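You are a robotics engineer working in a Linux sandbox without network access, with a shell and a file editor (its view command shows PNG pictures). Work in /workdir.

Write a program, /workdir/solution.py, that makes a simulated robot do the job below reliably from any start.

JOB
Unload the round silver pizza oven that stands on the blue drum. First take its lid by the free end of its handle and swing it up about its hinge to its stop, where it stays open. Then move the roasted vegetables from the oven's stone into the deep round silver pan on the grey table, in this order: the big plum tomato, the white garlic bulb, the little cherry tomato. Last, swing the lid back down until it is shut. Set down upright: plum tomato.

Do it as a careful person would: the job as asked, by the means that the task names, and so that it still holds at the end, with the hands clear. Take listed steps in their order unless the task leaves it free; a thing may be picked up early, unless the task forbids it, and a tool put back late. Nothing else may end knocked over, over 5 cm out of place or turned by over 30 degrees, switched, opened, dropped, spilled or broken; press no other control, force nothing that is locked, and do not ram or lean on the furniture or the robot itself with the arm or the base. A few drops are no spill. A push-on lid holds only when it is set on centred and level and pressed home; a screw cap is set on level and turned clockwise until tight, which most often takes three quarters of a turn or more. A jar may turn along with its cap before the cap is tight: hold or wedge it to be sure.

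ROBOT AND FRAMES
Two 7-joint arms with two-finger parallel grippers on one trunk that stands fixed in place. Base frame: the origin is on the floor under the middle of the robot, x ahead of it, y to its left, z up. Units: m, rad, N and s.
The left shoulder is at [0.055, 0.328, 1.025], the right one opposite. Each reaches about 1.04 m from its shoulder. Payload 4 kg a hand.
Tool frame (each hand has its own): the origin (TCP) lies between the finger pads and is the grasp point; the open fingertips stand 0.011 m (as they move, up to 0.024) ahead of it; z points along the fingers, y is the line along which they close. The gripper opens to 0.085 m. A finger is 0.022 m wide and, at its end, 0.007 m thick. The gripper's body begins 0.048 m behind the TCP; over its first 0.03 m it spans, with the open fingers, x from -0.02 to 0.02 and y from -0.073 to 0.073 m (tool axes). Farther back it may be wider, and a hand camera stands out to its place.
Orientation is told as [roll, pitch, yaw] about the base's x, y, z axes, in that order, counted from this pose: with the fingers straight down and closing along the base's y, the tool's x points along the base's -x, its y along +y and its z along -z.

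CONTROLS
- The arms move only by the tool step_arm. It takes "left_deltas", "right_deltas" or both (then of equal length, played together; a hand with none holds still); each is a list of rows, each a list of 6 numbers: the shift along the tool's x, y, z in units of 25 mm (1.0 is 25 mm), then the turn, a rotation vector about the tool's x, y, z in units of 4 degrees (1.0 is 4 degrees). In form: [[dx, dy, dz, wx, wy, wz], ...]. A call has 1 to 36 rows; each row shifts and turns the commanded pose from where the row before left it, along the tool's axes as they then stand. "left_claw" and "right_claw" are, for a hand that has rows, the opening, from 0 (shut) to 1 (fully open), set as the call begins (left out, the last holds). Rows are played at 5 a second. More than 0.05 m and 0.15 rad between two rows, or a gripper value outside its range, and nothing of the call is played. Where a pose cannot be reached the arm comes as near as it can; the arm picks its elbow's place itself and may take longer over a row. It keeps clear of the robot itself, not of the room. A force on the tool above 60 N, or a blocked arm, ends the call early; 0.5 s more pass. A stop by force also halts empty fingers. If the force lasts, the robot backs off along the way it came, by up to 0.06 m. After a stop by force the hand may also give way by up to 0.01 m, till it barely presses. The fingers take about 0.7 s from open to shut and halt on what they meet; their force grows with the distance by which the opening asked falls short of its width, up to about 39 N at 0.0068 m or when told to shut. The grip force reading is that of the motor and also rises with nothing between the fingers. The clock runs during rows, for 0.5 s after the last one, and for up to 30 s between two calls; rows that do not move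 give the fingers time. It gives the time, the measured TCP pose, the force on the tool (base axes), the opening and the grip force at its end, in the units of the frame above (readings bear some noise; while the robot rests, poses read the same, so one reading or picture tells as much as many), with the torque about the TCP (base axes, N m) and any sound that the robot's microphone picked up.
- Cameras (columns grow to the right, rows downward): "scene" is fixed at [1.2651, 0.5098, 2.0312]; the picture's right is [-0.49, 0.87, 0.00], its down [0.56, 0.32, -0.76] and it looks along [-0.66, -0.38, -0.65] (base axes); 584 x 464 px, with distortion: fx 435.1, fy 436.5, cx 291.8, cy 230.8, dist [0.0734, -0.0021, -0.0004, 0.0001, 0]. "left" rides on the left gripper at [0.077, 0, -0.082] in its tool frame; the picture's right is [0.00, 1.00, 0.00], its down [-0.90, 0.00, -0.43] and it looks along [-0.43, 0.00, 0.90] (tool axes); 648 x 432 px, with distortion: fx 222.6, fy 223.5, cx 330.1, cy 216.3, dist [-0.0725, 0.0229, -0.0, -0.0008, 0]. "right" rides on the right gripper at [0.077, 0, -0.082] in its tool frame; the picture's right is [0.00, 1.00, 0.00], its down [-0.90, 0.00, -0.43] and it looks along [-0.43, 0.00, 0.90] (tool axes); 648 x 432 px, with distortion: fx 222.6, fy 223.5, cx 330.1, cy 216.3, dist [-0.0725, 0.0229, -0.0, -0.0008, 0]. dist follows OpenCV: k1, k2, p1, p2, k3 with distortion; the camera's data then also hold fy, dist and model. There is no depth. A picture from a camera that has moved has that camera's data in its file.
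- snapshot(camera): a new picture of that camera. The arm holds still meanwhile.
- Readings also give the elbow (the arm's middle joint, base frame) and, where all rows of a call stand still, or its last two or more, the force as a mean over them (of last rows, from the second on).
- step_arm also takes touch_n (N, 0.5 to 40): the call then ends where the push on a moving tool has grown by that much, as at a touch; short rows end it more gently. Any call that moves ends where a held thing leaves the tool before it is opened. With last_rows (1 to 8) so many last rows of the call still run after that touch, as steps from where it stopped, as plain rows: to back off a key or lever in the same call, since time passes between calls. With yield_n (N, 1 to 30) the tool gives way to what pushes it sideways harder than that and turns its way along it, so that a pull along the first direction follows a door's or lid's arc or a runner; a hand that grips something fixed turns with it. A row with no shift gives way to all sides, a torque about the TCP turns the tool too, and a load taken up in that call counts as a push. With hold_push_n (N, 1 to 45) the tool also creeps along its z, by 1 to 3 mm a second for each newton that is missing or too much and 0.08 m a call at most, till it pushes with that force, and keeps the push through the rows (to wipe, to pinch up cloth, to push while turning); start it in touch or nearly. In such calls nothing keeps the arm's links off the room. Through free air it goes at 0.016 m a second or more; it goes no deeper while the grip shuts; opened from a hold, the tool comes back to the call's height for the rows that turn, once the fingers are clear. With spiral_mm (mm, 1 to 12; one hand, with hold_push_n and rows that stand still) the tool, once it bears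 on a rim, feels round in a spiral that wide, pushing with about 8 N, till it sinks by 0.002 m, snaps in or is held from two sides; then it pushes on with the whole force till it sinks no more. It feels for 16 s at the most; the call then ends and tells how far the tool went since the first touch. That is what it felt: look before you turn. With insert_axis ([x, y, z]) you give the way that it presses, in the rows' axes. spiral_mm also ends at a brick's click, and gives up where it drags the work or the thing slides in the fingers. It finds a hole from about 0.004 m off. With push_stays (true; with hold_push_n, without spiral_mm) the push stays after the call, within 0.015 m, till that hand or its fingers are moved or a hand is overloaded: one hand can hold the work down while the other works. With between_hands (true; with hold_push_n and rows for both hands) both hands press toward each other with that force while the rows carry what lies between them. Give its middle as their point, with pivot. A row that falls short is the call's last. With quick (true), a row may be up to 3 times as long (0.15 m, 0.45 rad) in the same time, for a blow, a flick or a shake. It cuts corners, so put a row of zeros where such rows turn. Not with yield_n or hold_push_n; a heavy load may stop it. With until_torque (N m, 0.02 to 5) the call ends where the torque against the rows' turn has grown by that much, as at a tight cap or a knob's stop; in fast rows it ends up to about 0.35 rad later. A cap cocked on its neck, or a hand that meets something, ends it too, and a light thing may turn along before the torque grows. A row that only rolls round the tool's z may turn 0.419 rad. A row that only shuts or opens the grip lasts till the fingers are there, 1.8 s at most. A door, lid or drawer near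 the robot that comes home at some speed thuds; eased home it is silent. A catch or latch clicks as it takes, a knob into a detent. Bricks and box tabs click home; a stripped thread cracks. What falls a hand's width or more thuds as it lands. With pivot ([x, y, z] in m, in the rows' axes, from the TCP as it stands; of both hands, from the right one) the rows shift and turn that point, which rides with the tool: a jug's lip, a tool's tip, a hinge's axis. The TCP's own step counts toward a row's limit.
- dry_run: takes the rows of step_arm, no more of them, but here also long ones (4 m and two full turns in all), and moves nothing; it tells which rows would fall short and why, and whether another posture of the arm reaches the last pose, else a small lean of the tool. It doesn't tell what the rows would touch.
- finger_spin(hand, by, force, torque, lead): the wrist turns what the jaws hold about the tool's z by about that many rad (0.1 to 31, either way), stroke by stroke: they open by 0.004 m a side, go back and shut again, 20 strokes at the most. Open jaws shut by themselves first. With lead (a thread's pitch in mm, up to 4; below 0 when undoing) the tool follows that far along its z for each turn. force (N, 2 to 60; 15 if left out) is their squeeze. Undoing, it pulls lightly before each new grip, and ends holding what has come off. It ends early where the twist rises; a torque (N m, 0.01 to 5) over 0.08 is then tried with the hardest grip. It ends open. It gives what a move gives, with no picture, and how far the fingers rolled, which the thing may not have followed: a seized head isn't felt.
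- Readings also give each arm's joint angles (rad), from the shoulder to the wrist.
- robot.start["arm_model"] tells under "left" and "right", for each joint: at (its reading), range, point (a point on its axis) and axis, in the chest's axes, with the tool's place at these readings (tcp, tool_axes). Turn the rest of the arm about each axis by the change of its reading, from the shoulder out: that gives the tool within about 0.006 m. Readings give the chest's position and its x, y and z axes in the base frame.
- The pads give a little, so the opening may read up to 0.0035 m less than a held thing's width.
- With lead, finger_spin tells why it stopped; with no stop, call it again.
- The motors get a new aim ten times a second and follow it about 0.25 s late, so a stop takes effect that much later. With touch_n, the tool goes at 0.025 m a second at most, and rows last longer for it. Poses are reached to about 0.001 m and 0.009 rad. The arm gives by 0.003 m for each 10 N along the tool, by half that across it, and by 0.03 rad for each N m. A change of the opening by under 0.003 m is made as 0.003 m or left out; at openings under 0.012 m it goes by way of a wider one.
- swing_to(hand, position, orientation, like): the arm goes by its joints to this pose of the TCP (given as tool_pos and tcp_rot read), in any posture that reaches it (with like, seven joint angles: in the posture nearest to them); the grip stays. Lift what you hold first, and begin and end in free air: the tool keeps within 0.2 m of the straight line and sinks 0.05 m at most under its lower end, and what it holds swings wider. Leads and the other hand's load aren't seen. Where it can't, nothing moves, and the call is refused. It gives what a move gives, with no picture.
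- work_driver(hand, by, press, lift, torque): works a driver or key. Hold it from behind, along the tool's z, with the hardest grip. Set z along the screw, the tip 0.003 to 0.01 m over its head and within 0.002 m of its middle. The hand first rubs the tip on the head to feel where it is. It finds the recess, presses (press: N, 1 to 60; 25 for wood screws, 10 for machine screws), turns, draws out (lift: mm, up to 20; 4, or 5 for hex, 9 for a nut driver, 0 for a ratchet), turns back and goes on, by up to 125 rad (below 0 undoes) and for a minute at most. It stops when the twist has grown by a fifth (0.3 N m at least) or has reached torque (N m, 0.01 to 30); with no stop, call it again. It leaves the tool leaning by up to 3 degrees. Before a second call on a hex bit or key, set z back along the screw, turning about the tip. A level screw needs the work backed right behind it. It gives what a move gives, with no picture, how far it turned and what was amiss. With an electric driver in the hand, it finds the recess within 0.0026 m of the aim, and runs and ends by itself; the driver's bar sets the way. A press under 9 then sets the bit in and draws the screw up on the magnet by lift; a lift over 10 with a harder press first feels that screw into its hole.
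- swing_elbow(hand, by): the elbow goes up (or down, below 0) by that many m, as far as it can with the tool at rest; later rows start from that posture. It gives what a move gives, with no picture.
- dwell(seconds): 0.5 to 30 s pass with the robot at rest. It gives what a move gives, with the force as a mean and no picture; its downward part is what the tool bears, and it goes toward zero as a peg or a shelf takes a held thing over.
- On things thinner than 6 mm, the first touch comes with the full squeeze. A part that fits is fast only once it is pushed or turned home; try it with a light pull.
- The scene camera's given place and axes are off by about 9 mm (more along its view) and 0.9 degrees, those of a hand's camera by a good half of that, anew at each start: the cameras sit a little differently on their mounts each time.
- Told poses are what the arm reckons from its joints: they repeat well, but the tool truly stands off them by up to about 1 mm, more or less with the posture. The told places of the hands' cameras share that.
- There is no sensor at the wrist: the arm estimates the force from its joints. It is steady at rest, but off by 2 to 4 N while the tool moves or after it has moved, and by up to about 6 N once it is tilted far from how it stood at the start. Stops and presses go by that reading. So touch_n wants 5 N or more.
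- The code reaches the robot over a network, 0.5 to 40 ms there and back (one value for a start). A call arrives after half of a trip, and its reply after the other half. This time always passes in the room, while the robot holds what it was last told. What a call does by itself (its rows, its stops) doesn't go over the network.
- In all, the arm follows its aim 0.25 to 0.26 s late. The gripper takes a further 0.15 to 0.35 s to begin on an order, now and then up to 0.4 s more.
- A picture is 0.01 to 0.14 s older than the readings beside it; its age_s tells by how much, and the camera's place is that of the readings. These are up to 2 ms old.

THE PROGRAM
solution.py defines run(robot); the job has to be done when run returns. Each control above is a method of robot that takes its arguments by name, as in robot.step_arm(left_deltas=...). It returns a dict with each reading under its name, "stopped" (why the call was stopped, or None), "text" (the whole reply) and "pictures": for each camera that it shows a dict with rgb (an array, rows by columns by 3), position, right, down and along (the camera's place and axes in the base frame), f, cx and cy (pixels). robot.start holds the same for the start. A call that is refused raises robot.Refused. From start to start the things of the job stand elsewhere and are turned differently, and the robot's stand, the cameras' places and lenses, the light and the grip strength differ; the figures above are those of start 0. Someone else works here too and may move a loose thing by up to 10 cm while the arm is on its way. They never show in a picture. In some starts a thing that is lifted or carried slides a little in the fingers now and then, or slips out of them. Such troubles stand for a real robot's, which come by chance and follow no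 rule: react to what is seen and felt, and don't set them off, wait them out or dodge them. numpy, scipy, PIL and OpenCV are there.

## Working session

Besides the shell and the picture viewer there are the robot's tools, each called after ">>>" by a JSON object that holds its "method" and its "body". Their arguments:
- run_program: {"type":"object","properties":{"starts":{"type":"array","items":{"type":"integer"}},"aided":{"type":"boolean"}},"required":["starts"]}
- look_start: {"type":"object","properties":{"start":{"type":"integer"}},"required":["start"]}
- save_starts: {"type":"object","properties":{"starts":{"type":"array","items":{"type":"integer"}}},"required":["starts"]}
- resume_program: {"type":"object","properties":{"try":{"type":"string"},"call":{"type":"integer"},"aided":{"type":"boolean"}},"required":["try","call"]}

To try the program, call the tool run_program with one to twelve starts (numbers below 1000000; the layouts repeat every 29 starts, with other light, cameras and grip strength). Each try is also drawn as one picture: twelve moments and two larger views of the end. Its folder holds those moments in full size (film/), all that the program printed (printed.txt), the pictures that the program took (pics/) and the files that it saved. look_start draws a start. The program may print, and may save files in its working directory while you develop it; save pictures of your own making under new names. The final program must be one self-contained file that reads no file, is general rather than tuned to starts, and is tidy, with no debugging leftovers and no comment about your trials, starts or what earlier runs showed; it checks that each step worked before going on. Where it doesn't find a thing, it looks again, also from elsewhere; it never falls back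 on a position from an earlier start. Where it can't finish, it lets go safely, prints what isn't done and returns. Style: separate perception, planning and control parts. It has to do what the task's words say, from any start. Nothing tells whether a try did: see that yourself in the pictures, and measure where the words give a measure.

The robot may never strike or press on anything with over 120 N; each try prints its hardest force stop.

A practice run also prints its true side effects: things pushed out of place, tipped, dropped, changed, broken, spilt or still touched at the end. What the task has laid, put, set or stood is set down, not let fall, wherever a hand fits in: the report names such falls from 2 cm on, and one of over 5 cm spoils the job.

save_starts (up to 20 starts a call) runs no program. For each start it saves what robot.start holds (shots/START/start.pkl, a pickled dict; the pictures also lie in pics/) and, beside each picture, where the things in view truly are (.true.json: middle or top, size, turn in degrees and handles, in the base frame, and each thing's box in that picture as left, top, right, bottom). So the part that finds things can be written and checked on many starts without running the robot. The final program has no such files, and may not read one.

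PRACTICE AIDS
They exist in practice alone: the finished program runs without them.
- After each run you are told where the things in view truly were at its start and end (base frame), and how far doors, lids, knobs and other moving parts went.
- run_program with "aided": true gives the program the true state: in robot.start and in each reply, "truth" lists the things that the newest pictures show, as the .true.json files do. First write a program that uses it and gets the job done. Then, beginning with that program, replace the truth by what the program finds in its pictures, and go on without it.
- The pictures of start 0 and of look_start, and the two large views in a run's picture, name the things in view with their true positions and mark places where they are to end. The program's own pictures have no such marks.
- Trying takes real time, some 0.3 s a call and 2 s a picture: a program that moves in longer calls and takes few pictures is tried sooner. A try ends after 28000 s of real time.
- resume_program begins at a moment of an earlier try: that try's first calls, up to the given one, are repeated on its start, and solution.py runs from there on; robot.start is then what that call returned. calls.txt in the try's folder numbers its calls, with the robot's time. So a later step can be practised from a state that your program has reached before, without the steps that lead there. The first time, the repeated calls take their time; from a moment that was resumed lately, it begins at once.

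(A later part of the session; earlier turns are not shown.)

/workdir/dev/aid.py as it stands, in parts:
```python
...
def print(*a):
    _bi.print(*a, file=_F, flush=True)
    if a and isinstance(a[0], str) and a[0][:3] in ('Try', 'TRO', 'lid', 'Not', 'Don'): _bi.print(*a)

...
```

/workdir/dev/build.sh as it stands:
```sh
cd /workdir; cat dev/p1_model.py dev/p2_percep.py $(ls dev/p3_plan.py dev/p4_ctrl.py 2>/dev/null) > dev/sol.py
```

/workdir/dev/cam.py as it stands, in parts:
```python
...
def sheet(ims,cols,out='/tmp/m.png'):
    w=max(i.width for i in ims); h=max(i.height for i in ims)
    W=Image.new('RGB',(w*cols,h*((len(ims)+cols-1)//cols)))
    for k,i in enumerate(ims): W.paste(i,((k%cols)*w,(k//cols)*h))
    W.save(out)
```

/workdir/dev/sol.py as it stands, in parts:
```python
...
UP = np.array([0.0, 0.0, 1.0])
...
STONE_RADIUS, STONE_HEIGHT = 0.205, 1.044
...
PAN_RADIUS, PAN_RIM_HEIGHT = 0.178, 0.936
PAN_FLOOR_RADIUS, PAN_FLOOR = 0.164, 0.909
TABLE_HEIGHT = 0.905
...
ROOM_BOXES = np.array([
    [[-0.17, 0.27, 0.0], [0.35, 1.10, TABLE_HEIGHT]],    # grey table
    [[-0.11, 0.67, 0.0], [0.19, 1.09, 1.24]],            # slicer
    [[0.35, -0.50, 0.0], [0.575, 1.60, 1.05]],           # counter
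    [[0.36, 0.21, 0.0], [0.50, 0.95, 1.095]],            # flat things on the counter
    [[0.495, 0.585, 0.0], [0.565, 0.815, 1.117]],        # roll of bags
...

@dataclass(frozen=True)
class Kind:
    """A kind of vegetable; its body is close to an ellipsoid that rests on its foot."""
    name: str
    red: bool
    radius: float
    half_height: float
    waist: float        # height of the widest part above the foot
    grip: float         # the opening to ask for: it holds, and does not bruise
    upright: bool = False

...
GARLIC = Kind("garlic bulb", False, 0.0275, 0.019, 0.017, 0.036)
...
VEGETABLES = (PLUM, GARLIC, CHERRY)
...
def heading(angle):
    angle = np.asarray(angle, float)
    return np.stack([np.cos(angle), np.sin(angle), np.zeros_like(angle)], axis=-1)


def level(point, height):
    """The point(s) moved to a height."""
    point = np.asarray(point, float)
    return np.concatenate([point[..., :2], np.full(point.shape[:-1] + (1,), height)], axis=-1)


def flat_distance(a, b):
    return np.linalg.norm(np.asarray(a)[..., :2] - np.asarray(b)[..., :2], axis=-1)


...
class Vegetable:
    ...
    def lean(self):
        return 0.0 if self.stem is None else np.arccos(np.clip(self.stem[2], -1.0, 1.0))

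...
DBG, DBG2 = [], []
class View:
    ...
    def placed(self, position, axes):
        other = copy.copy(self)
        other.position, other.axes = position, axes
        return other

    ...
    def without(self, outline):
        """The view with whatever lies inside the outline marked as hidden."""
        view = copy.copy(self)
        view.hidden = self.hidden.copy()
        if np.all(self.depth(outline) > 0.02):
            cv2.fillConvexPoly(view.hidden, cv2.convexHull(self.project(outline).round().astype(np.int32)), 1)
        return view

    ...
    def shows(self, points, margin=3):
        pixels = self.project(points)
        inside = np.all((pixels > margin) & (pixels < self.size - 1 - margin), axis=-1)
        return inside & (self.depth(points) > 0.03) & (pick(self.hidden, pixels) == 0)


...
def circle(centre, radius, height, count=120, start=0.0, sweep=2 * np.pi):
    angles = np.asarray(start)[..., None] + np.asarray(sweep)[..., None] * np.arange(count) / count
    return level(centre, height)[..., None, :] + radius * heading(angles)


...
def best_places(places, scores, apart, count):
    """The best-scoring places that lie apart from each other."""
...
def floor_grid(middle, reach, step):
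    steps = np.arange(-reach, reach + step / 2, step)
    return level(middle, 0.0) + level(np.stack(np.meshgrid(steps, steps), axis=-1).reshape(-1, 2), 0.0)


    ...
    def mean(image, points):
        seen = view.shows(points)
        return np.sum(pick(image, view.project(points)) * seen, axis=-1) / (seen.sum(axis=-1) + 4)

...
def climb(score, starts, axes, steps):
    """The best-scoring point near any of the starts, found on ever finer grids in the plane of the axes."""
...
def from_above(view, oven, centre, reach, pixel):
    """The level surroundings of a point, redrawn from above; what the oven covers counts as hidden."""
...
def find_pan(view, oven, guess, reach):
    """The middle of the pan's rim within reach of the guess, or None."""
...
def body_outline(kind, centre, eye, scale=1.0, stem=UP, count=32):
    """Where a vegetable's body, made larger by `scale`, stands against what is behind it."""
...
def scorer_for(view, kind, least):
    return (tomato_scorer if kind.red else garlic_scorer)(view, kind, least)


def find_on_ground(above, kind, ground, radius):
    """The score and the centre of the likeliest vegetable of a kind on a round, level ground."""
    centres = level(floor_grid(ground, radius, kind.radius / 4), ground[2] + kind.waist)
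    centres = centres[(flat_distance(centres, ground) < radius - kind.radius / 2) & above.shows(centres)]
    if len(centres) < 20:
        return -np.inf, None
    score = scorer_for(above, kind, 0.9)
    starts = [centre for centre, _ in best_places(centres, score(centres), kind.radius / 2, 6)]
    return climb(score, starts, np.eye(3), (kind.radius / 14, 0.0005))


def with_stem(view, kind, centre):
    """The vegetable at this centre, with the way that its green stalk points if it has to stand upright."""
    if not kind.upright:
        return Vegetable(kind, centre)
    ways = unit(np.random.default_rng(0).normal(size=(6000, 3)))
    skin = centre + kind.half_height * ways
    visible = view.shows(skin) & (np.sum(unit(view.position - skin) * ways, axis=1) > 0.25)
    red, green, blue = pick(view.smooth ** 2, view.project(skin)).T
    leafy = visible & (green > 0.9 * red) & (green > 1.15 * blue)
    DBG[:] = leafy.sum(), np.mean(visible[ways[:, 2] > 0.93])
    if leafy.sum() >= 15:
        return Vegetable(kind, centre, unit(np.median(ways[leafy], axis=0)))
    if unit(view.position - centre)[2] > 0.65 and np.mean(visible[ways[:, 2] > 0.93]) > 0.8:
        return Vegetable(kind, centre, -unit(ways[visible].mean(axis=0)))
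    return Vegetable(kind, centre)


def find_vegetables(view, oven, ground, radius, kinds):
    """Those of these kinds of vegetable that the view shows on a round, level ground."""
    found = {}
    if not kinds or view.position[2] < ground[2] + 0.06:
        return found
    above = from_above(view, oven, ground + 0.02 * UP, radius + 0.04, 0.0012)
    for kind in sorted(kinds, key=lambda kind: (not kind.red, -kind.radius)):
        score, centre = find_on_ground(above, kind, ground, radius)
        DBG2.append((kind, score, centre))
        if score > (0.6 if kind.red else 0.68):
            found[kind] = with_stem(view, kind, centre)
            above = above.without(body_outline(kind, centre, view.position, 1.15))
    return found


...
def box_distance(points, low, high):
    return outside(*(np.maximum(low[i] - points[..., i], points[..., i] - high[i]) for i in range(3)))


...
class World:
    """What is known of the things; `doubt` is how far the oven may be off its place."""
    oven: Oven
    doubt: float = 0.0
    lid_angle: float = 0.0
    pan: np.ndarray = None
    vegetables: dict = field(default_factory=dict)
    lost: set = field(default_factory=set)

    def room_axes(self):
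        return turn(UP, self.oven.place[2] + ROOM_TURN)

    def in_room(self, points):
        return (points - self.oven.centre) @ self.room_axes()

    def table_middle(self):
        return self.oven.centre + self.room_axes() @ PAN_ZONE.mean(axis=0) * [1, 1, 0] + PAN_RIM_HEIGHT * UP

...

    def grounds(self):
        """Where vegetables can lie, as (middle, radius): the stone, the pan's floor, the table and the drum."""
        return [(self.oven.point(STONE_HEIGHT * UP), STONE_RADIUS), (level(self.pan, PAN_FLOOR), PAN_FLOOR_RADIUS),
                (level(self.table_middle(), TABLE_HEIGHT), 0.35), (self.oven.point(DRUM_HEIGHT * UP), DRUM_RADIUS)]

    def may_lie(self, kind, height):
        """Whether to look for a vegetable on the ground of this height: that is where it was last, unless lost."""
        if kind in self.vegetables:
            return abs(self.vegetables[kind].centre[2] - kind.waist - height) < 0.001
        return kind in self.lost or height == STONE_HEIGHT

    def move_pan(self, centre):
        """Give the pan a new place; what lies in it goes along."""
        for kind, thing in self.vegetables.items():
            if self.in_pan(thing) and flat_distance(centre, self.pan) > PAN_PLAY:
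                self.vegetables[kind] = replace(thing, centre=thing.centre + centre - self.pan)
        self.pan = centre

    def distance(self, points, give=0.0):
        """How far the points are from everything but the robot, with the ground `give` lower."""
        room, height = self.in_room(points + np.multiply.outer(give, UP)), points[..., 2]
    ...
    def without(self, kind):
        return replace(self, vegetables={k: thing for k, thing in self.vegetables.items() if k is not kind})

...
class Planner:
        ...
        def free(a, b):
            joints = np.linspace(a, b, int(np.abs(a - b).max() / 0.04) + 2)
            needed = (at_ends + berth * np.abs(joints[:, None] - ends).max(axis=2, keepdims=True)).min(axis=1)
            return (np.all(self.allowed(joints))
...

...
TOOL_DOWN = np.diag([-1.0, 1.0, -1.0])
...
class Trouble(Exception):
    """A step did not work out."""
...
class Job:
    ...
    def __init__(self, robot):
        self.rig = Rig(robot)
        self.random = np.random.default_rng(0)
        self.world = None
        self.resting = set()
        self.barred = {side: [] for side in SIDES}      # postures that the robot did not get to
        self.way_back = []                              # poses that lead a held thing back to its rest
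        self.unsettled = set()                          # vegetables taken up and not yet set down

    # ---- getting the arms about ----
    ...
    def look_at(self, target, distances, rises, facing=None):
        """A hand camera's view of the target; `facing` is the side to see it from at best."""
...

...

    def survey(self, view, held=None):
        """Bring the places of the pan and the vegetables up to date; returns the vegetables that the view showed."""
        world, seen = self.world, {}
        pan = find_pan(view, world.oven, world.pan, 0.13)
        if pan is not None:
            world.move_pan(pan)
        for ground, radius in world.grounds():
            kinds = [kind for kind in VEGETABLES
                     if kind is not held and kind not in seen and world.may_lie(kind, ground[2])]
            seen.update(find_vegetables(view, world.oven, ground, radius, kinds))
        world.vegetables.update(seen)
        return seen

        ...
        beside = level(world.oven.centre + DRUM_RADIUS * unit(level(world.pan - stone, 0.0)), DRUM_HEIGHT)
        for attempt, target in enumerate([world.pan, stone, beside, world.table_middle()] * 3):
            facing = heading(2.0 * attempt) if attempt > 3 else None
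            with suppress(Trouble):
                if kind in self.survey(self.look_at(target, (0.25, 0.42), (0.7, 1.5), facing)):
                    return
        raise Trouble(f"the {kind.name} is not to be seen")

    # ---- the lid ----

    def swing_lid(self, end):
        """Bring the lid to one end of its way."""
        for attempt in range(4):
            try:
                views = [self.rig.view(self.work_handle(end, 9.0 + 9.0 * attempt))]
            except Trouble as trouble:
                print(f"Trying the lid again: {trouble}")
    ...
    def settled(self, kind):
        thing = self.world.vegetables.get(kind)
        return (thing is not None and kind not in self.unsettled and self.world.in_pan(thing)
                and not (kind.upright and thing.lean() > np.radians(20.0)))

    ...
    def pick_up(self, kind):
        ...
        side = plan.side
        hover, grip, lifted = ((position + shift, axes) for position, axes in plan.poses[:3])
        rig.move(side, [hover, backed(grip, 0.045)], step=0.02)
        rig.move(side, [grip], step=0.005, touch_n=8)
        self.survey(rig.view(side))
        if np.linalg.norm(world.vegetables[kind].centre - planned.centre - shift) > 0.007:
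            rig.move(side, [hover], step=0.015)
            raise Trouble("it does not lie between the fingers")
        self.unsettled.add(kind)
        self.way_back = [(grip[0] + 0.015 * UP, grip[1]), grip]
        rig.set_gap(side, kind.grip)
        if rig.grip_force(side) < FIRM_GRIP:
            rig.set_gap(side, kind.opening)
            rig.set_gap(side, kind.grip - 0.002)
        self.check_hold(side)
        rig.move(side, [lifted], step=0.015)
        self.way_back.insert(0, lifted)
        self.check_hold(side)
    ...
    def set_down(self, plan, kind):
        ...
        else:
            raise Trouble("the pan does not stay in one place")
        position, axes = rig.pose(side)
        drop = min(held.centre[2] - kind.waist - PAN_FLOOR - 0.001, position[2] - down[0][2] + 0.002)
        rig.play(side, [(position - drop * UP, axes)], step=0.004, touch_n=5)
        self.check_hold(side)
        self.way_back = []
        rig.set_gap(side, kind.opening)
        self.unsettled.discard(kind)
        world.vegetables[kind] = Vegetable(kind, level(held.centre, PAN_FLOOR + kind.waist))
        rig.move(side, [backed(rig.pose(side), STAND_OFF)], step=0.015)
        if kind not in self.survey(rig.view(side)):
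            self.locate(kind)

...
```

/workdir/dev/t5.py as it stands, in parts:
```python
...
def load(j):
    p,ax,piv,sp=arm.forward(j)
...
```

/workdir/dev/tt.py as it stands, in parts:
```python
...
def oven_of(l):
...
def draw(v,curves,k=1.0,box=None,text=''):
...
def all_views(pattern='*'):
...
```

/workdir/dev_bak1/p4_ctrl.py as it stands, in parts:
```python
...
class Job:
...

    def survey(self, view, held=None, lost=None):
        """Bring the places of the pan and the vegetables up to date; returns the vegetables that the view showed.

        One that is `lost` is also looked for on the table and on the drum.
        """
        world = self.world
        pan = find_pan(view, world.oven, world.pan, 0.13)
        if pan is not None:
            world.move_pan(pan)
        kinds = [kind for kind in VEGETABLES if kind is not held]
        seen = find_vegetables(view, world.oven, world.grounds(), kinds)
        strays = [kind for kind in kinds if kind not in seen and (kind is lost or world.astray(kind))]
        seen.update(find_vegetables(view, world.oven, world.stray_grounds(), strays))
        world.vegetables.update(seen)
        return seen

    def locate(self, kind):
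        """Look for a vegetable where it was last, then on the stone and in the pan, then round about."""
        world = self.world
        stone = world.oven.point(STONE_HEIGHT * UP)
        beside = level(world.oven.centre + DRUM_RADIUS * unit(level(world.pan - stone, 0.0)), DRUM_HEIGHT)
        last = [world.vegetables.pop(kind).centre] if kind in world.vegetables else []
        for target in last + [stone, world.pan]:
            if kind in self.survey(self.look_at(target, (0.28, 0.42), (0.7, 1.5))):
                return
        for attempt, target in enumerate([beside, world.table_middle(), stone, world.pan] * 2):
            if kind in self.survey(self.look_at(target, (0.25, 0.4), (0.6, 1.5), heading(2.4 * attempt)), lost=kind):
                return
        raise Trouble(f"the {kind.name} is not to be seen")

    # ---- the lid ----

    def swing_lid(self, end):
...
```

```bash
cd /workdir; grep -E "find_veg.*garl|Trying|snap|PLAN" runs/021_start10/log.txt | cut -c1-230 | sed -n 8,110p; grep -h -A3 "0.31176" runs/021*/log.txt | cut -c1-170
```

```text
40 snap right ['locate_pan', 'deliver', 'attempt']
PLAN [-0.624  0.308 -1.632  1.442  0.928  1.443  0.852] to have a look right 0.03 1.0 z [ 0.609 -0.13  -0.782] 0.6s
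42 snap right ['locate', 'deliver', 'attempt']
PLAN [-0.243  0.636 -1.581  1.466  0.889  0.945  0.82 ] to have a look right 0.04 1.0 z [ 0.383  0.567 -0.729] 0.5s
44 snap right ['locate', 'deliver', 'attempt']
PLAN [-0.425  0.404 -1.471  1.287  0.955  1.557  0.935] to have a look right 0.04 1.0 z [ 0.536 -0.14  -0.832] 0.6s
46 snap right ['locate', 'deliver', 'attempt']
PLAN [-0.41   0.55  -1.05   1.265  0.968  1.193 -0.963] to the plum tomato right 0.42 1.0 z [ 0.554 -0.174 -0.814] 3.7s
51 snap right ['deliver', 'attempt', 'run']
54 snap right ['deliver', 'attempt', 'run']
59 snap right ['set_down', 'deliver', 'attempt']
61 snap right ['set_down', 'deliver', 'attempt']
66 snap right ['deliver', 'attempt', 'run']
PLAN [ 0.435  0.357 -0.713  1.466  1.171  1.626 -1.219] to have a look right 0.04 1.0 z [ 0.675 -0.464 -0.574] 0.5s
70 snap right ['locate', 'deliver', 'attempt']
PLAN [ 0.569  0.334 -0.788  1.49   1.066  1.06  -1.977] to have a look right 0.03 1.0 z [ 0.709  0.253 -0.658] 0.6s
72 snap right ['locate', 'deliver', 'attempt']
    find_vegetables garl 0.36 true [[0.614, 0.168, 0.933], [0.511, -0.341, 1.07], [0.542, -0.237, 1.058]] 0.2s
    find_vegetables plum 0.80 [2.4 0.9 0. ] lean 1/7 | garl 0.38 true [[0.614, 0.168, 0.933], [0.511, -0.341, 1.07], [0.542, -0.237, 1.058]] 0.3s
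    find_vegetables garl 0.79 [ -30.6  344.1 -139.5] true [[0.614, 0.168, 0.933], [0.511, -0.341, 1.07], [0.542, -0.237, 1.058]] 0.8s
PLAN [ 0.858  0.534 -0.473  1.623  0.978  1.303 -2.067] to the garlic bulb right 0.59 1.0 z [ 0.597 -0.234 -0.767] 3.3s
74 snap right ['deliver', 'attempt', 'run']
    find_vegetables garl 0.69 [ -58.1  347.  -139.5] true [[0.614, 0.168, 0.933], [0.511, -0.341, 1.07], [0.542, -0.237, 1.058]] 0.6s
PLAN [ 0.639  0.431 -0.629  1.677  0.838  1.174 -1.782] to the garlic bulb right 0.41 1.0 z [ 0.482 -0.099 -0.871] 3.3s
76 snap right ['deliver', 'attempt', 'run']
    find_vegetables garl 0.67 true [[0.614, 0.168, 0.933], [0.511, -0.341, 1.07], [0.542, -0.237, 1.058]] 0.5s
Trying the garlic bulb again: it is not where it was
PLAN [ 0.68   0.257 -0.745  1.665  0.806  1.325 -1.718] to have a look right 0.02 1.0 z [ 0.566 -0.048 -0.823] 0.6s
78 snap right ['locate', 'deliver', 'attempt']
    find_vegetables garl 0.68 [ -52.7  612.7 -139.5] true [[0.614, 0.168, 0.933], [0.511, -0.341, 1.07], [0.542, -0.237, 1.058]] 0.7s
PLAN [ 0.454  0.889 -1.051  1.058  0.701  1.122  0.095] to the garlic bulb right 0.52 0.95 z [ 0.071  0.405 -0.912] 3.1s
82 snap right ['deliver', 'attempt', 'run']
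    find_vegetables garl 0.65 true [[0.614, 0.168, 0.933], [0.511, -0.341, 1.07], [0.542, -0.237, 1.058]] 0.4s
Trying the garlic bulb again: it is not where it was
PLAN [ 0.327  0.756 -1.069  1.015  0.481  1.219  0.096] to have a look right 0.02 1.0 z [ 0.025  0.465 -0.885] 0.4s
84 snap right ['locate', 'deliver', 'attempt']
    find_vegetables garl 0.70 [ -27.7  451.1 -139.5] true [[0.614, 0.168, 0.933], [0.511, -0.341, 1.07], [0.542, -0.237, 1.058]] 0.6s
PLAN [ 0.495  0.822 -0.148  0.813 -0.286  1.568  1.716] to the garlic bulb right 0.86 0.66 z [-0.26   0.288 -0.922] 2.6s
87 snap right ['deliver', 'attempt', 'run']
    find_vegetables garl 0.70 [ -20.3  434.  -139.5] true [[0.614, 0.168, 0.933], [0.511, -0.341, 1.07], [0.542, -0.237, 1.058]] 0.5s
PLAN [ 0.267  0.534 -0.862  1.542  0.659  0.932 -0.638] to the garlic bulb right 0.6 0.81 z [ 0.299  0.234 -0.925] 2.8s
92 snap right ['deliver', 'attempt', 'run']
    find_vegetables garl 0.72 [   0.8  430.  -139.5] true [[0.614, 0.168, 0.933], [0.511, -0.341, 1.07], [0.542, -0.237, 1.058]] 0.5s
PLAN [ 1.018  0.858 -0.109  0.794  0.568  1.628 -1.84 ] to the garlic bulb right 0.63 0.91 z [ 0.357 -0.325 -0.876] 2.6s
96 snap right ['deliver', 'attempt', 'run']
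    find_vegetables garl 0.66 true [[0.614, 0.168, 0.933], [0.511, -0.341, 1.07], [0.542, -0.237, 1.058]] 0.5s
Trying the garlic bulb again: it is not where it was
PLAN [ 1.066  0.669 -0.161  0.851  0.591  1.65  -1.697] to have a look right 0.01 1.0 z [ 0.425 -0.204 -0.882] 0.5s
98 snap right ['locate', 'deliver', 'attempt']
    find_vegetables garl 0.71 [ -29.1  385.3 -139.5] true [[0.614, 0.168, 0.933], [0.511, -0.341, 1.07], [0.542, -0.237, 1.058]] 0.6s
PLAN [ 0.96   0.382 -0.133  1.687  0.692  0.918 -1.47 ] to the garlic bulb right 0.44 1.0 z [ 0.525 -0.003 -0.851] 2.5s
100 snap right ['deliver', 'attempt', 'run']
    find_vegetables garl 0.76 [ -19.8  383.3 -139.5] true [[0.614, 0.168, 0.933], [0.511, -0.341, 1.07], [0.542, -0.237, 1.058]] 0.6s
103 snap right ['deliver', 'attempt', 'run']
    find_vegetables garl 0.78 [  12.6  328.8 -139.5] true [[0.614, 0.168, 0.933], [0.511, -0.341, 1.07], [0.542, -0.237, 1.058]] 0.5s
Trying the garlic bulb again: it does not lie between the fingers
PLAN [ 1.08   0.282 -0.164  1.663  0.808  1.207 -1.267] to have a look right 0.02 1.0 z [ 0.639 -0.117 -0.76 ] 0.5s
106 snap right ['locate', 'deliver', 'attempt']
    find_vegetables garl 0.68 [ -59.6  342.1 -139.5] true [[0.614, 0.168, 0.933], [0.511, -0.341, 1.07], [0.542, -0.237, 1.058]] 0.4s
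PLAN [ 0.764  0.203 -0.369  2.051  0.981  0.718 -1.627] to the garlic bulb right 0.55 0.98 z [ 0.599  0.117 -0.792] 2.3s
108 snap right ['deliver', 'attempt', 'run']
    find_vegetables garl 0.70 [ -49.8  413.3 -139.5] true [[0.614, 0.168, 0.933], [0.511, -0.341, 1.07], [0.542, -0.237, 1.058]] 0.5s
PLAN [ 0.777  0.373 -0.384  1.709  0.736  0.886 -1.349] to the garlic bulb right 0.37 1.0 z [ 0.49   0.093 -0.867] 2.2s
110 snap right ['deliver', 'attempt', 'run']
    find_vegetables garl 0.71 [ -35.   428.5 -139.5] true [[0.614, 0.168, 0.933], [0.511, -0.341, 1.07], [0.542, -0.237, 1.058]] 0.6s
PLAN [ 0.479  0.405 -0.562  1.642  0.534  0.81  -0.715] to the garlic bulb right 0.33 1.0 z [ 0.355  0.22  -0.909] 2.4s
112 snap right ['deliver', 'attempt', 'run']
    find_vegetables garl 0.74 [ -19.3  381.4 -139.5] true [[0.614, 0.168, 0.933], [0.511, -0.341, 1.07], [0.542, -0.237, 1.058]] 0.5s
PLAN [ 0.696  0.368 -0.323  1.671  0.604  0.874 -1.156] to the garlic bulb right 0.45 0.89 z [ 0.446  0.073 -0.892] 2.4s
114 snap right ['deliver', 'attempt', 'run']
    find_vegetables garl 0.81 [   1.8  377.  -139.5] true [[0.614, 0.168, 0.933], [0.511, -0.341, 1.07], [0.542, -0.237, 1.058]] 0.5s
Trying the garlic bulb again: it does not stay in one place
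PLAN [ 0.68   0.18  -0.301  1.634  0.451  0.978 -1.178] to have a look right 0.02 1.0 z [ 0.468  0.129 -0.874] 0.5s
116 snap right ['locate', 'deliver', 'attempt']
    find_vegetables garl 0.72 [ -28.1  301.8 -139.5] true [[0.614, 0.168, 0.933], [0.511, -0.341, 1.07], [0.542, -0.237, 1.058]] 0.5s
PLAN [ 1.24   0.662  0.074  1.476  0.774  1.4   -2.176] to the garlic bulb right 1.15 0.67 z [ 0.576 -0.49  -0.654] 2.3s
119 snap right ['deliver', 'attempt', 'run']
    find_vegetables garl 0.71 [ -73.8  336.2 -139.5] true [[0.614, 0.168, 0.933], [0.511, -0.341, 1.07], [0.542, -0.237, 1.058]] 0.5s
PLAN [ 1.294  0.62   0.349  1.292  0.317  1.424 -1.926] to the garlic bulb right 0.52 0.98 z [ 0.333 -0.388 -0.859] 2.6s
121 snap right ['deliver', 'attempt', 'run']
    find_vegetables garl 0.71 [ -53.7  352.9 -139.5] true [[0.614, 0.168, 0.933], [0.511, -0.341, 1.07], [0.542, -0.237, 1.058]] 0.5s
PLAN [ 1.2    0.443  0.205  1.536  0.423  1.123 -1.578] to the garlic bulb right 0.54 0.88 z [ 0.423 -0.171 -0.89 ] 2.5s
123 snap right ['deliver', 'attempt', 'run']
    find_vegetables garl 0.76 [  19.   330.3 -139.5] true [[0.614, 0.168, 0.933], [0.511, -0.341, 1.07], [0.542, -0.237, 1.058]] 0.4s
PLAN [-2.276 -0.627 -2.005  1.886 -1.435  1.387  2.106] to the garlic bulb left 1.79 0.23 z [ 0.202 -0.685 -0.7  ] 5.4s
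137 snap left ['deliver', 'attempt', 'run']
    find_vegetables garl 0.73 [   0.3  330.8 -139.5] true [[0.614, 0.168, 0.933], [0.511, -0.341, 1.07], [0.542, -0.237, 1.058]] 0.4s
Trying the garlic bulb again: it does not stay in one place
PLAN [-2.08  -0.614 -2.007  1.103 -0.717  1.639  2.076] to have a look left 0.05 1.0 z [ 0.065 -0.167 -0.984] 0.6s
141 snap left ['locate', 'deliver', 'attempt']
    find_vegetables garl 0.83 [ -30.1  284.1 -139.5] true [[0.614, 0.168, 0.933], [0.511, -0.341, 1.07], [0.542, -0.237, 1.058]] 0.6s
PLAN [-1.728 -0.398 -1.993  2.325 -1.979  0.74   2.149] to the garlic bulb left 1.52 0.37 z [ 0.505 -0.601 -0.62 ] 3.4s
145 snap left ['deliver', 'attempt', 'run']
    find_vegetables garl 0.76 [ -78.3  341.1 -139.5] true [[0.614, 0.168, 0.933], [0.511, -0.341, 1.07], [0.542, -0.237, 1.058]] 0.6s
PLAN [ 0.208  0.487 -0.938  1.565  0.589  1.199  2.039] to the garlic bulb left 0.36 1.0 z [ 0.198 -0.032 -0.98 ] 3.3s
149 snap left ['deliver', 'attempt', 'run']
    find_vegetables garl 0.82 [-126.4  507.1 -139.5] true [[0.614, 0.168, 0.933], [0.511, -0.341, 1.07], [0.542, -0.237, 1.058]] 0.6s
PLAN [-0.087  0.23  -0.734  1.775  0.215  1.198  1.594] to the garlic bulb left 0.18 1.0 z [ 0.032  0.035 -0.999] 3.2s
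151 snap left ['deliver', 'attempt', 'run']
    find_vegetables garl 0.76 [ -60.6  601.4 -139.5] true [[0.614, 0.168, 0.933], [0.511, -0.341, 1.07], [0.542, -0.237, 1.058]] 0.5s
PLAN [-0.251 -0.024 -0.381  2.06  -0.06   0.778  0.139] to the garlic bulb left 0.3 1.0 z [ 0.313 -0.075 -0.947] 2.9s
154 snap left ['deliver', 'attempt', 'run']
    find_vegetables garl 0.72 [ -23.7  677.  -139.5] true [[0.614, 0.168, 0.933], [0.511, -0.341, 1.07], [0.542, -0.237, 1.058]] 0.6s
183 step_arm left 3 0.3117647058823529 p [ 0.537 -0.233  1.073] lag [-0.2 -0.2 -0.6] F [ 1.1  2.5 -2.5] gap 0.0278 3.2 lift 9.9 t 429.2   
185 step_arm left 5  p [ 0.535 -0.233  1.142] lag [ 0.9 -0.   0.1] F [ 1.9  2.6 -3.9] gap 0.0278 2.8 lift 9.5 t 431.7   
186 step_arm left 18  p [0.667 0.264 1.145] lag [ 2.1 -0.7 -3. ] F [ 1.7  0.7 -3.9] gap 0.0278 3.2 lift 29.8 t 435.9   
187 snap left ['set_down', 'deliver', 'attempt']
--
88 step_arm right 3 0.3117647058823529 p [ 0.752 -0.289  1.071] lag [0.6 0.8 0.6] F [-0.5  0.8 -0.1] gap 0.0276 2.0 lift 15.4 t 165.1   
90 step_arm right 3 0.7011764705882353 p [ 0.752 -0.289  1.071] lag [0.6 0.8 0.6] F [-0.6  0.8 -0.3] gap 0.0605 0.0 lift 15.4 t 167.8   
92 step_arm right 3 0.28823529411764703 p [ 0.752 -0.289  1.071] lag [0.6 0.8 0.7] F [-0.6  0.8 -0.3] gap 0.0269 5.2 lift 15.4 t 171.3   
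94 step_arm right 5  p [ 0.752 -0.288  1.142] lag [ 0.3 -0.2 -0.4] F [-1.   0.2 -1. ] gap 0.0269 5.1 lift 15.4 t 174.0   
--
89 step_arm right 3 0.3117647058823529 p [ 0.745 -0.253  1.073] lag [ 0.3  0.2 -0.5] F [-0.9 -1.5  1.1] gap 0.0281 4.0 lift 13.4 t 167.9   
91 step_arm right 5  p [ 0.745 -0.254  1.142] lag [-0.1  0.8  0.4] F [-1.4 -2.1 -0.9] gap 0.0281 3.9 lift 13.2 t 170.4   
92 step_arm right 15  p [0.552 0.147 1.141] lag [-1.2 -0.5  1.1] F [-0.9 -3.1 -0.9] gap 0.0281 3.7 lift 11.1 t 173.9   
93 snap right ['set_down', 'deliver', 'attempt']
--
95 step_arm right 3 0.3117647058823529 p [ 0.65  -0.281  1.072] lag [-0.2 -0.1  0.2] F [-0.9 -0.6  1.7] gap 0.0281 4.6 lift 35.8 t 179.4   
97 step_arm right 5  p [ 0.65  -0.281  1.142] lag [ 0.4 -0.1 -0.4] F [-1.8 -0.7  0.8] gap 0.0281 4.7 lift 37.9 t 181.9   
98 step_arm right 16  p [0.597 0.185 1.141] lag [-0.4 -0.9  0.7] F [-2.4  0.7  1. ] gap 0.0281 4.6 lift 8.0 t 185.7   
99 snap right ['set_down', 'deliver', 'attempt']
```

View /workdir/runs/021_start10/film.png

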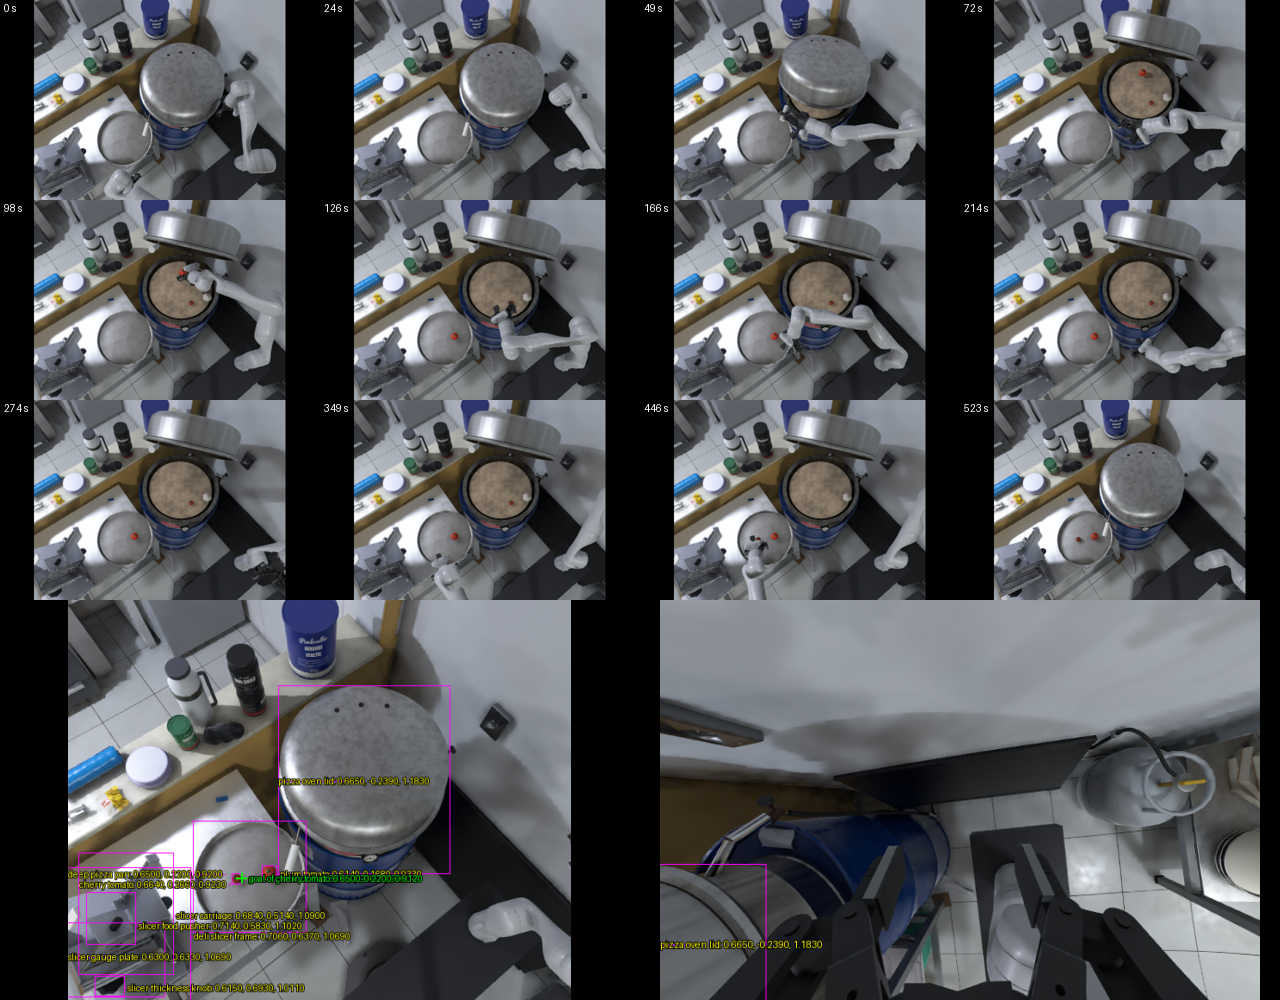

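```bash
cd /workdir; grep -E "find_veg|snap" runs/021_start10/log.txt | cut -c1-200 | sed -n 4,50p | grep -v "  0.0s"; cat > /tmp/b.py <<'E'
import sys; sys.path.insert(0,'/workdir/dev')
from tt import *
ims=[]
for d,v in all_views('021_start10'):
    if d['n'] in (42,46,51,70,72,103):
        o=oven_of(d['K']['pizza oven lid'])
        ims.append(draw(v,[(circle(o.centre,STONE_RADIUS,STONE_HEIGHT),'yellow')],1.0,text=str(d['n'])))
sheet(ims,2)
E
python3 /tmp/b.py
```

```text
37 snap right ['open_oven', 'attempt', 'run']
40 snap right ['locate_pan', 'deliver', 'attempt']
42 snap right ['locate', 'deliver', 'attempt']
44 snap right ['locate', 'deliver', 'attempt']
    find_vegetables plum 0.00 true [[0.739, -0.323, 1.068], [0.511, -0.341, 1.07], [0.542, -0.237, 1.058]] 0.2s
    find_vegetables plum 0.00 true [[0.739, -0.323, 1.068], [0.511, -0.341, 1.07], [0.542, -0.237, 1.058]] 0.1s
    find_vegetables plum 0.00 true [[0.739, -0.323, 1.068], [0.511, -0.341, 1.07], [0.542, -0.237, 1.058]] 0.5s
    find_vegetables plum 0.00 true [[0.739, -0.323, 1.068], [0.511, -0.341, 1.07], [0.542, -0.237, 1.058]] 0.2s
46 snap right ['locate', 'deliver', 'attempt']
    find_vegetables plum 0.95 [-2.5  3.3 -0. ] lean 0/7 true [[0.739, -0.323, 1.068], [0.511, -0.341, 1.07], [0.542, -0.237, 1.058]] 0.2s
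51 snap right ['deliver', 'attempt', 'run']
    find_vegetables plum 1.00 [ 1.1  0.1 -0. ] lean 1/7 true [[0.739, -0.323, 1.068], [0.511, -0.341, 1.07], [0.542, -0.237, 1.058]] 0.2s
54 snap right ['deliver', 'attempt', 'run']
    find_vegetables plum 1.00 [ 0.2  1.6 -0. ] lean 6/7 true [[0.739, -0.323, 1.068], [0.511, -0.341, 1.07], [0.542, -0.237, 1.058]] 0.2s
59 snap right ['set_down', 'deliver', 'attempt']
61 snap right ['set_down', 'deliver', 'attempt']
66 snap right ['deliver', 'attempt', 'run']
    find_vegetables plum 1.00 [ 1.5 -0.1  0. ] lean 4/7 true [[0.614, 0.168, 0.933], [0.511, -0.341, 1.07], [0.542, -0.237, 1.058]] 0.1s
70 snap right ['locate', 'deliver', 'attempt']
    find_vegetables plum 0.00 true [[0.614, 0.168, 0.933], [0.511, -0.341, 1.07], [0.542, -0.237, 1.058]] 0.1s
```

View /tmp/m.png

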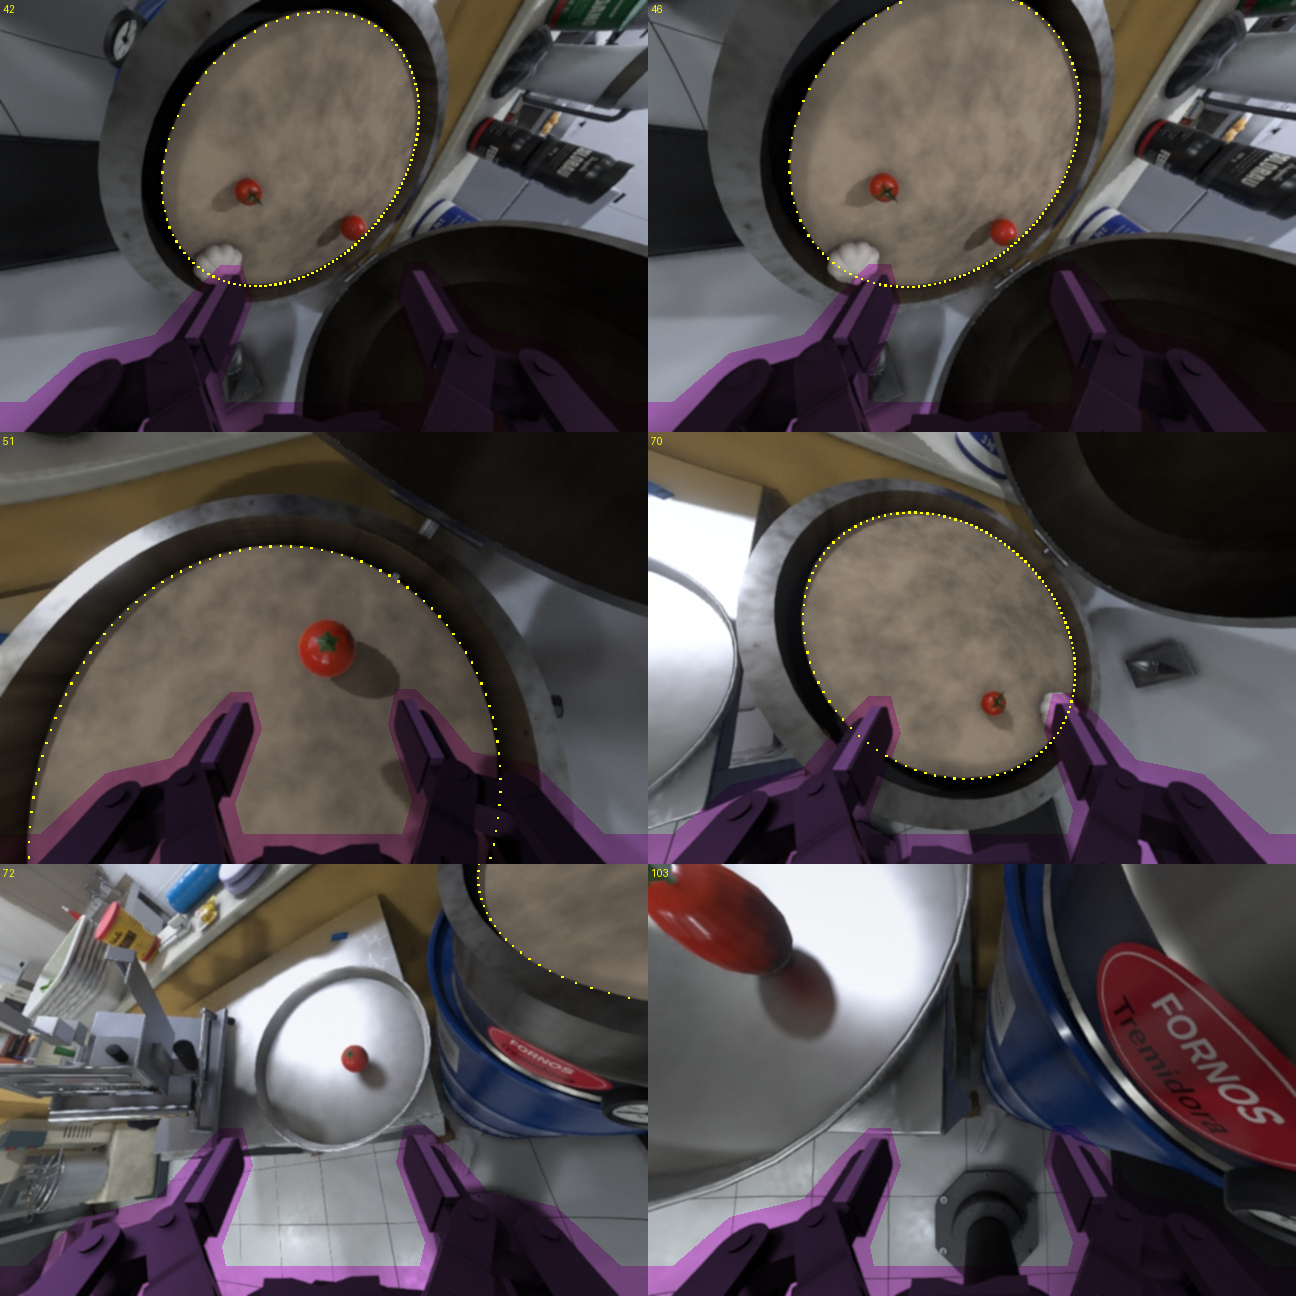

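```bash
cd /workdir/dev; python3 - <<'E'
def sub(f,a,b):
    s=open(f).read(); assert s.count(a)==1,(f,a,s.count(a)); open(f,'w').write(s.replace(a,b))
def between(f,a,b,new):
    s=open(f).read(); i=s.index(a); j=s.index(b,i); open(f,'w').write(s[:i]+new+s[j:])
sub('p1_model.py','''@dataclass
class Vegetable:''','''@dataclass
class Ground:
    """A level surface within `reach` of its middle; bears(points) tells over which points it lies free."""
    middle: np.ndarray
    reach: float
    bears: object


@dataclass
class Vegetable:''')
between('p2_percep.py','def find_on_ground','def with_stem','''def find_on_ground(above, kind, ground):
    """The score and the centre of the likeliest vegetable of a kind on a ground."""
    centres = level(floor_grid(ground.middle, ground.reach, kind.radius / 4), ground.middle[2] + kind.waist)
    centres = centres[ground.bears(centres) & above.shows(centres)]
    if len(centres) < 20:
        return -np.inf, None
    score = scorer_for(above, kind, 0.9)
    starts = [centre for centre, _ in best_places(centres, score(centres), kind.radius / 2, 6)]
    return climb(score, starts, np.eye(3), (kind.radius / 14, 0.0005))


''')
sub('p2_percep.py','''def find_vegetables(view, oven, ground, radius, kinds):
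    """Those of these kinds of vegetable that the view shows on a round, level ground."""
    found = {}
    if not kinds or view.position[2] < ground[2] + 0.06:
        return found
    above = from_above(view, oven, ground + 0.02 * UP, radius + 0.04, 0.0012)
''','''def find_vegetables(view, oven, ground, kinds):
    """Those of these kinds of vegetable that the view shows on a ground."""
    found = {}
    if not kinds or view.position[2] < ground.middle[2] + 0.06:
        return found
    above = from_above(view, oven, ground.middle + 0.02 * UP, ground.reach + 0.04, 0.0012)
''')
sub('p2_percep.py','find_on_ground(above, kind, ground, radius)\n        DBG2','find_on_ground(above, kind, ground)\n        DBG2')
between('p3_plan.py','    def grounds(self):','    def move_pan','''    def grounds(self):
        """Where vegetables can lie: the stone, the pan's floor and the table round the pan."""
        def disc(middle, radius):
            return Ground(middle, radius, lambda points: flat_distance(points, middle) < radius - 0.005)

        def on_table(points):
            room = level(self.in_room(points), TABLE_HEIGHT - 0.05)
            return ((box_distance(room, *ROOM_BOXES[0]) < -0.015) & (box_distance(room, *ROOM_BOXES[1]) > 0.015)
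                    & (flat_distance(points, self.pan) > PAN_RADIUS + 0.01))

        return (disc(level(self.oven.centre, STONE_HEIGHT), STONE_RADIUS),
                disc(level(self.pan, PAN_FLOOR), PAN_FLOOR_RADIUS),
                Ground(level(self.table_middle(), TABLE_HEIGHT), 0.33, on_table))

    def lay_on(self, kind, ground):
        """Whether a vegetable was last on this ground; one that was never seen is taken to be on the stone."""
        foot = self.vegetables[kind].centre[2] - kind.waist if kind in self.vegetables else STONE_HEIGHT
        return abs(foot - ground.middle[2]) < 0.001

''')
sub('p3_plan.py','''    lost: set = field(default_factory=set)
''','')
between('p4_ctrl.py','    def survey(','    # ---- the lid ----','''    def survey(self, view, held=None, lost=None):
        """Bring the places of the pan and the vegetables up to date; returns the vegetables that the view showed.

        Each is looked for on the ground where it was last, and one that is `lost` on every ground.
        """
        world, seen = self.world, {}
        pan = find_pan(view, world.oven, world.pan, 0.13)
        if pan is not None:
            world.move_pan(pan)
        for ground in world.grounds():
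            kinds = [kind for kind in VEGETABLES
                     if kind is not held and kind not in seen and (kind is lost or world.lay_on(kind, ground))]
            seen.update(find_vegetables(view, world.oven, ground, kinds))
        world.vegetables.update(seen)
        return seen

    def locate(self, kind):
        """Look for a vegetable where it was last, and then from several sides wherever it may have got to."""
        world = self.world
        stone, pan, table = (ground.middle for ground in world.grounds())
        last = world.vegetables.pop(kind).centre if kind in world.vegetables else stone
        handled = kind in self.handled
        targets = [last, pan if handled else stone, stone] + [pan, stone, table] * 3
        for attempt, target in enumerate(targets):
            facing = heading(2.4 * attempt) if attempt > handled else None
            with suppress(Trouble):
                view = self.look_at(target, (0.3, 0.45), (0.7, 1.5), facing)
                if kind in self.survey(view, lost=kind if handled or attempt > 2 else None):
                    return
        raise Trouble(f"the {kind.name} is not to be seen")

''')
sub('p4_ctrl.py','''        self.unsettled = set()                          # vegetables taken up and not yet set down
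''','''        self.handled, self.placed = set(), set()        # vegetables once gripped, and those then set down
''')
sub('p4_ctrl.py','kind not in self.unsettled and','kind in self.placed and')
sub('p4_ctrl.py','''        self.unsettled.add(kind)
''','''        self.handled.add(kind)
        self.placed.discard(kind)
''')
sub('p4_ctrl.py','self.unsettled.discard(kind)','self.placed.add(kind)')
E
sh build.sh
cat > t8.py <<'E'
from tt import *
import sol
R=[]; t0=time.time()
for pat in sys.argv[1:]:
  for d,v in all_views(pat):
    K=d['K']
    if not all(k in K for k in('pizza oven lid','deep pizza pan')) or K['pizza oven lid']['now']<50: continue
    stk=[s for s in d['stack'] if s in ('look_at','pick_up','inspect','set_down')]
    if not stk: continue
    o=oven_of(K['pizza oven lid']); C={}; held=None; side=d['camera']
    pose=(np.array(d[side+'_tool_pos']),Rotation.from_euler('xyz',d[side+'_tcp_rot']).as_matrix()@TOOL_DOWN)
    for k in VEGETABLES:
        if k.name in K:
            C[k]=np.array(K[k.name]['centre'])-[0,0,.0085*(k is GARLIC)]
            if k.name in d['T'] and np.linalg.norm(C[k]-pose[0])<.03 and d[side+'_grasp_force']>1:
                held=k; v=v.without(body_outline(k,C[k],v.position,1.2))
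    W=World(o,pan=level(K['deep pizza pan']['centre'],PAN_RIM_HEIGHT))
    for gi,G in enumerate(W.grounds()):
        sol.DBG2[:]=[]; F=find_vegetables(v,o,G,[k for k in VEGETABLES if k is not held])
        for k,s,c in list(sol.DBG2):
            there=k in C and abs(C[k][2]-k.waist-G.middle[2])<.012 and G.bears(C[k][None])[0]
            vis=from_above(v,o,C[k],.06,.002).shows(body_outline(k,C[k],v.position)).mean() if there and v.position[2]>C[k][2]+.04 else 0
            R.append(dict(run=d['run'],n=d['n'],st=stk[0],g=gi,k=k.name,s=s,c=c,e=(c-C[k]) if there and c is not None else None,vis=vis,true=C.get(k),dist=np.linalg.norm(v.position-C[k]) if there else 0,lean=np.degrees(F[k].lean()) if k in F else 0))
pickle.dump(R,open('/tmp/R8.pkl','wb')); print(time.time()-t0)
E
cat > t9.py <<'E'
from tt import *
R=pickle.load(open('/tmp/R8.pkl','rb'))
f=lambda x:print('    ',x['run'],x['n'],x['st'],'s %.2f vis %.2f dist %.2f lean %.0f'%(x['s'],x['vis'],x['dist'],x['lean']),None if x['e'] is None else (x['e']*1000).round(1))
for k in VEGETABLES:
  for g in range(3):
    X=[x for x in R if x['k']==k.name and x['g']==g]; good=lambda x:x['e'] is not None and np.linalg.norm(x['e'])<.015
    V=[x for x in X if x['vis']>.95]; E=[np.linalg.norm(x['e'][:2])*1000 for x in V if good(x)]
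    B=sorted([x for x in X if not good(x)],key=lambda x:-x['s'])
    print(k.name,g,len(V),len(E),*([np.percentile(E,[50,90,100]),'scores',np.percentile([x['s'] for x in V],[0,10,50])] if V else []),'| bad',np.round([x['s'] for x in B[:8]],2))
    if k is GARLIC:
        [f(x) for x in sorted(V,key=lambda x:x['s'] if good(x) else -9)[:3]]; print('    --'); [f(x) for x in B[:3]]
E
(python3 t8.py '01*' '02*' && python3 t9.py) 2>&1 | tail -50
```

```text
206.8819191455841
plum tomato 0 35 35 [1.662 3.589 5.612] scores [0.632 0.856 0.964] | bad [0.35 0.34 0.32 0.32 0.32 0.31 0.3  0.3 ]
plum tomato 1 95 95 [1.837 4.299 6.471] scores [0.419 0.739 0.957] | bad [0.28 0.26 0.11 0.11 0.07 0.04 0.04 0.04]
plum tomato 2 0 0 | bad [0.07 0.06 0.05 0.05 0.03 0.03 0.03 0.02]
garlic bulb 0 44 44 [2.862 4.502 6.378] scores [0.786 1.053 1.336] | bad [0.58 0.56 0.52 0.52 0.51 0.51 0.51 0.5 ]
     021_start6 70 pick_up s 0.79 vis 1.00 dist 0.12 lean 0 [-2.4  4.8 -0.5]
     021_start8 49 look_at s 1.02 vis 1.00 dist 0.38 lean 0 [ 3.4  1.2 -0.5]
     015_start0 44 look_at s 1.02 vis 1.00 dist 0.39 lean 0 [ 2.5 -0.5 -0.5]
    --
     015_start9 51 pick_up s 0.58 vis 0.38 dist 0.31 lean 0 [200.5  41.9  -0.5]
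     015_start26 93 pick_up s 0.56 vis 0.00 dist 0.00 lean 0 None
     015_start9 102 set_down s 0.52 vis 0.00 dist 0.00 lean 0 None
garlic bulb 1 43 42 [ 2.594  5.521 11.451] scores [0.638 0.702 0.981] | bad [0.7  0.62 0.6  0.58 0.57 0.55 0.54 0.53]
     015_start1 94 pick_up s 0.70 vis 1.00 dist 0.47 lean 0 [-9.  12.2 -0.5]
     020_start2 88 set_down s 0.64 vis 1.00 dist 0.19 lean 0 [-1.   0.8 -0.5]
     020_start5 116 look_at s 0.65 vis 1.00 dist 0.72 lean 0 [  0.7 -10.9  -0.5]
    --
     015_start1 94 pick_up s 0.70 vis 1.00 dist 0.47 lean 0 [-9.  12.2 -0.5]
     021_start10 66 set_down s 0.62 vis 0.00 dist 0.00 lean 0 None
     020_start2 66 set_down s 0.60 vis 0.00 dist 0.00 lean 0 None
garlic bulb 2 0 0 | bad [0.77 0.77 0.77 0.74 0.73 0.72 0.72 0.72]
    --
     015_start9 104 set_down s 0.77 vis 0.00 dist 0.00 lean 0 None
     021_start10 114 pick_up s 0.77 vis 0.00 dist 0.00 lean 0 None
     021_start10 170 look_at s 0.77 vis 0.00 dist 0.00 lean 0 None
cherry tomato 0 63 63 [2.132 4.201 6.804] scores [0.637 0.711 0.843] | bad [0.41 0.36 0.2  0.05 0.04 0.04 0.03 0.03]
cherry tomato 1 20 20 [1.653 2.586 2.961] scores [0.829 0.861 0.973] | bad [0.54 0.48 0.47 0.46 0.45 0.43 0.42 0.42]
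cherry tomato 2 0 0 | bad [0.07 0.04 0.04 0.03 0.03 0.03 0.02 0.02]
```

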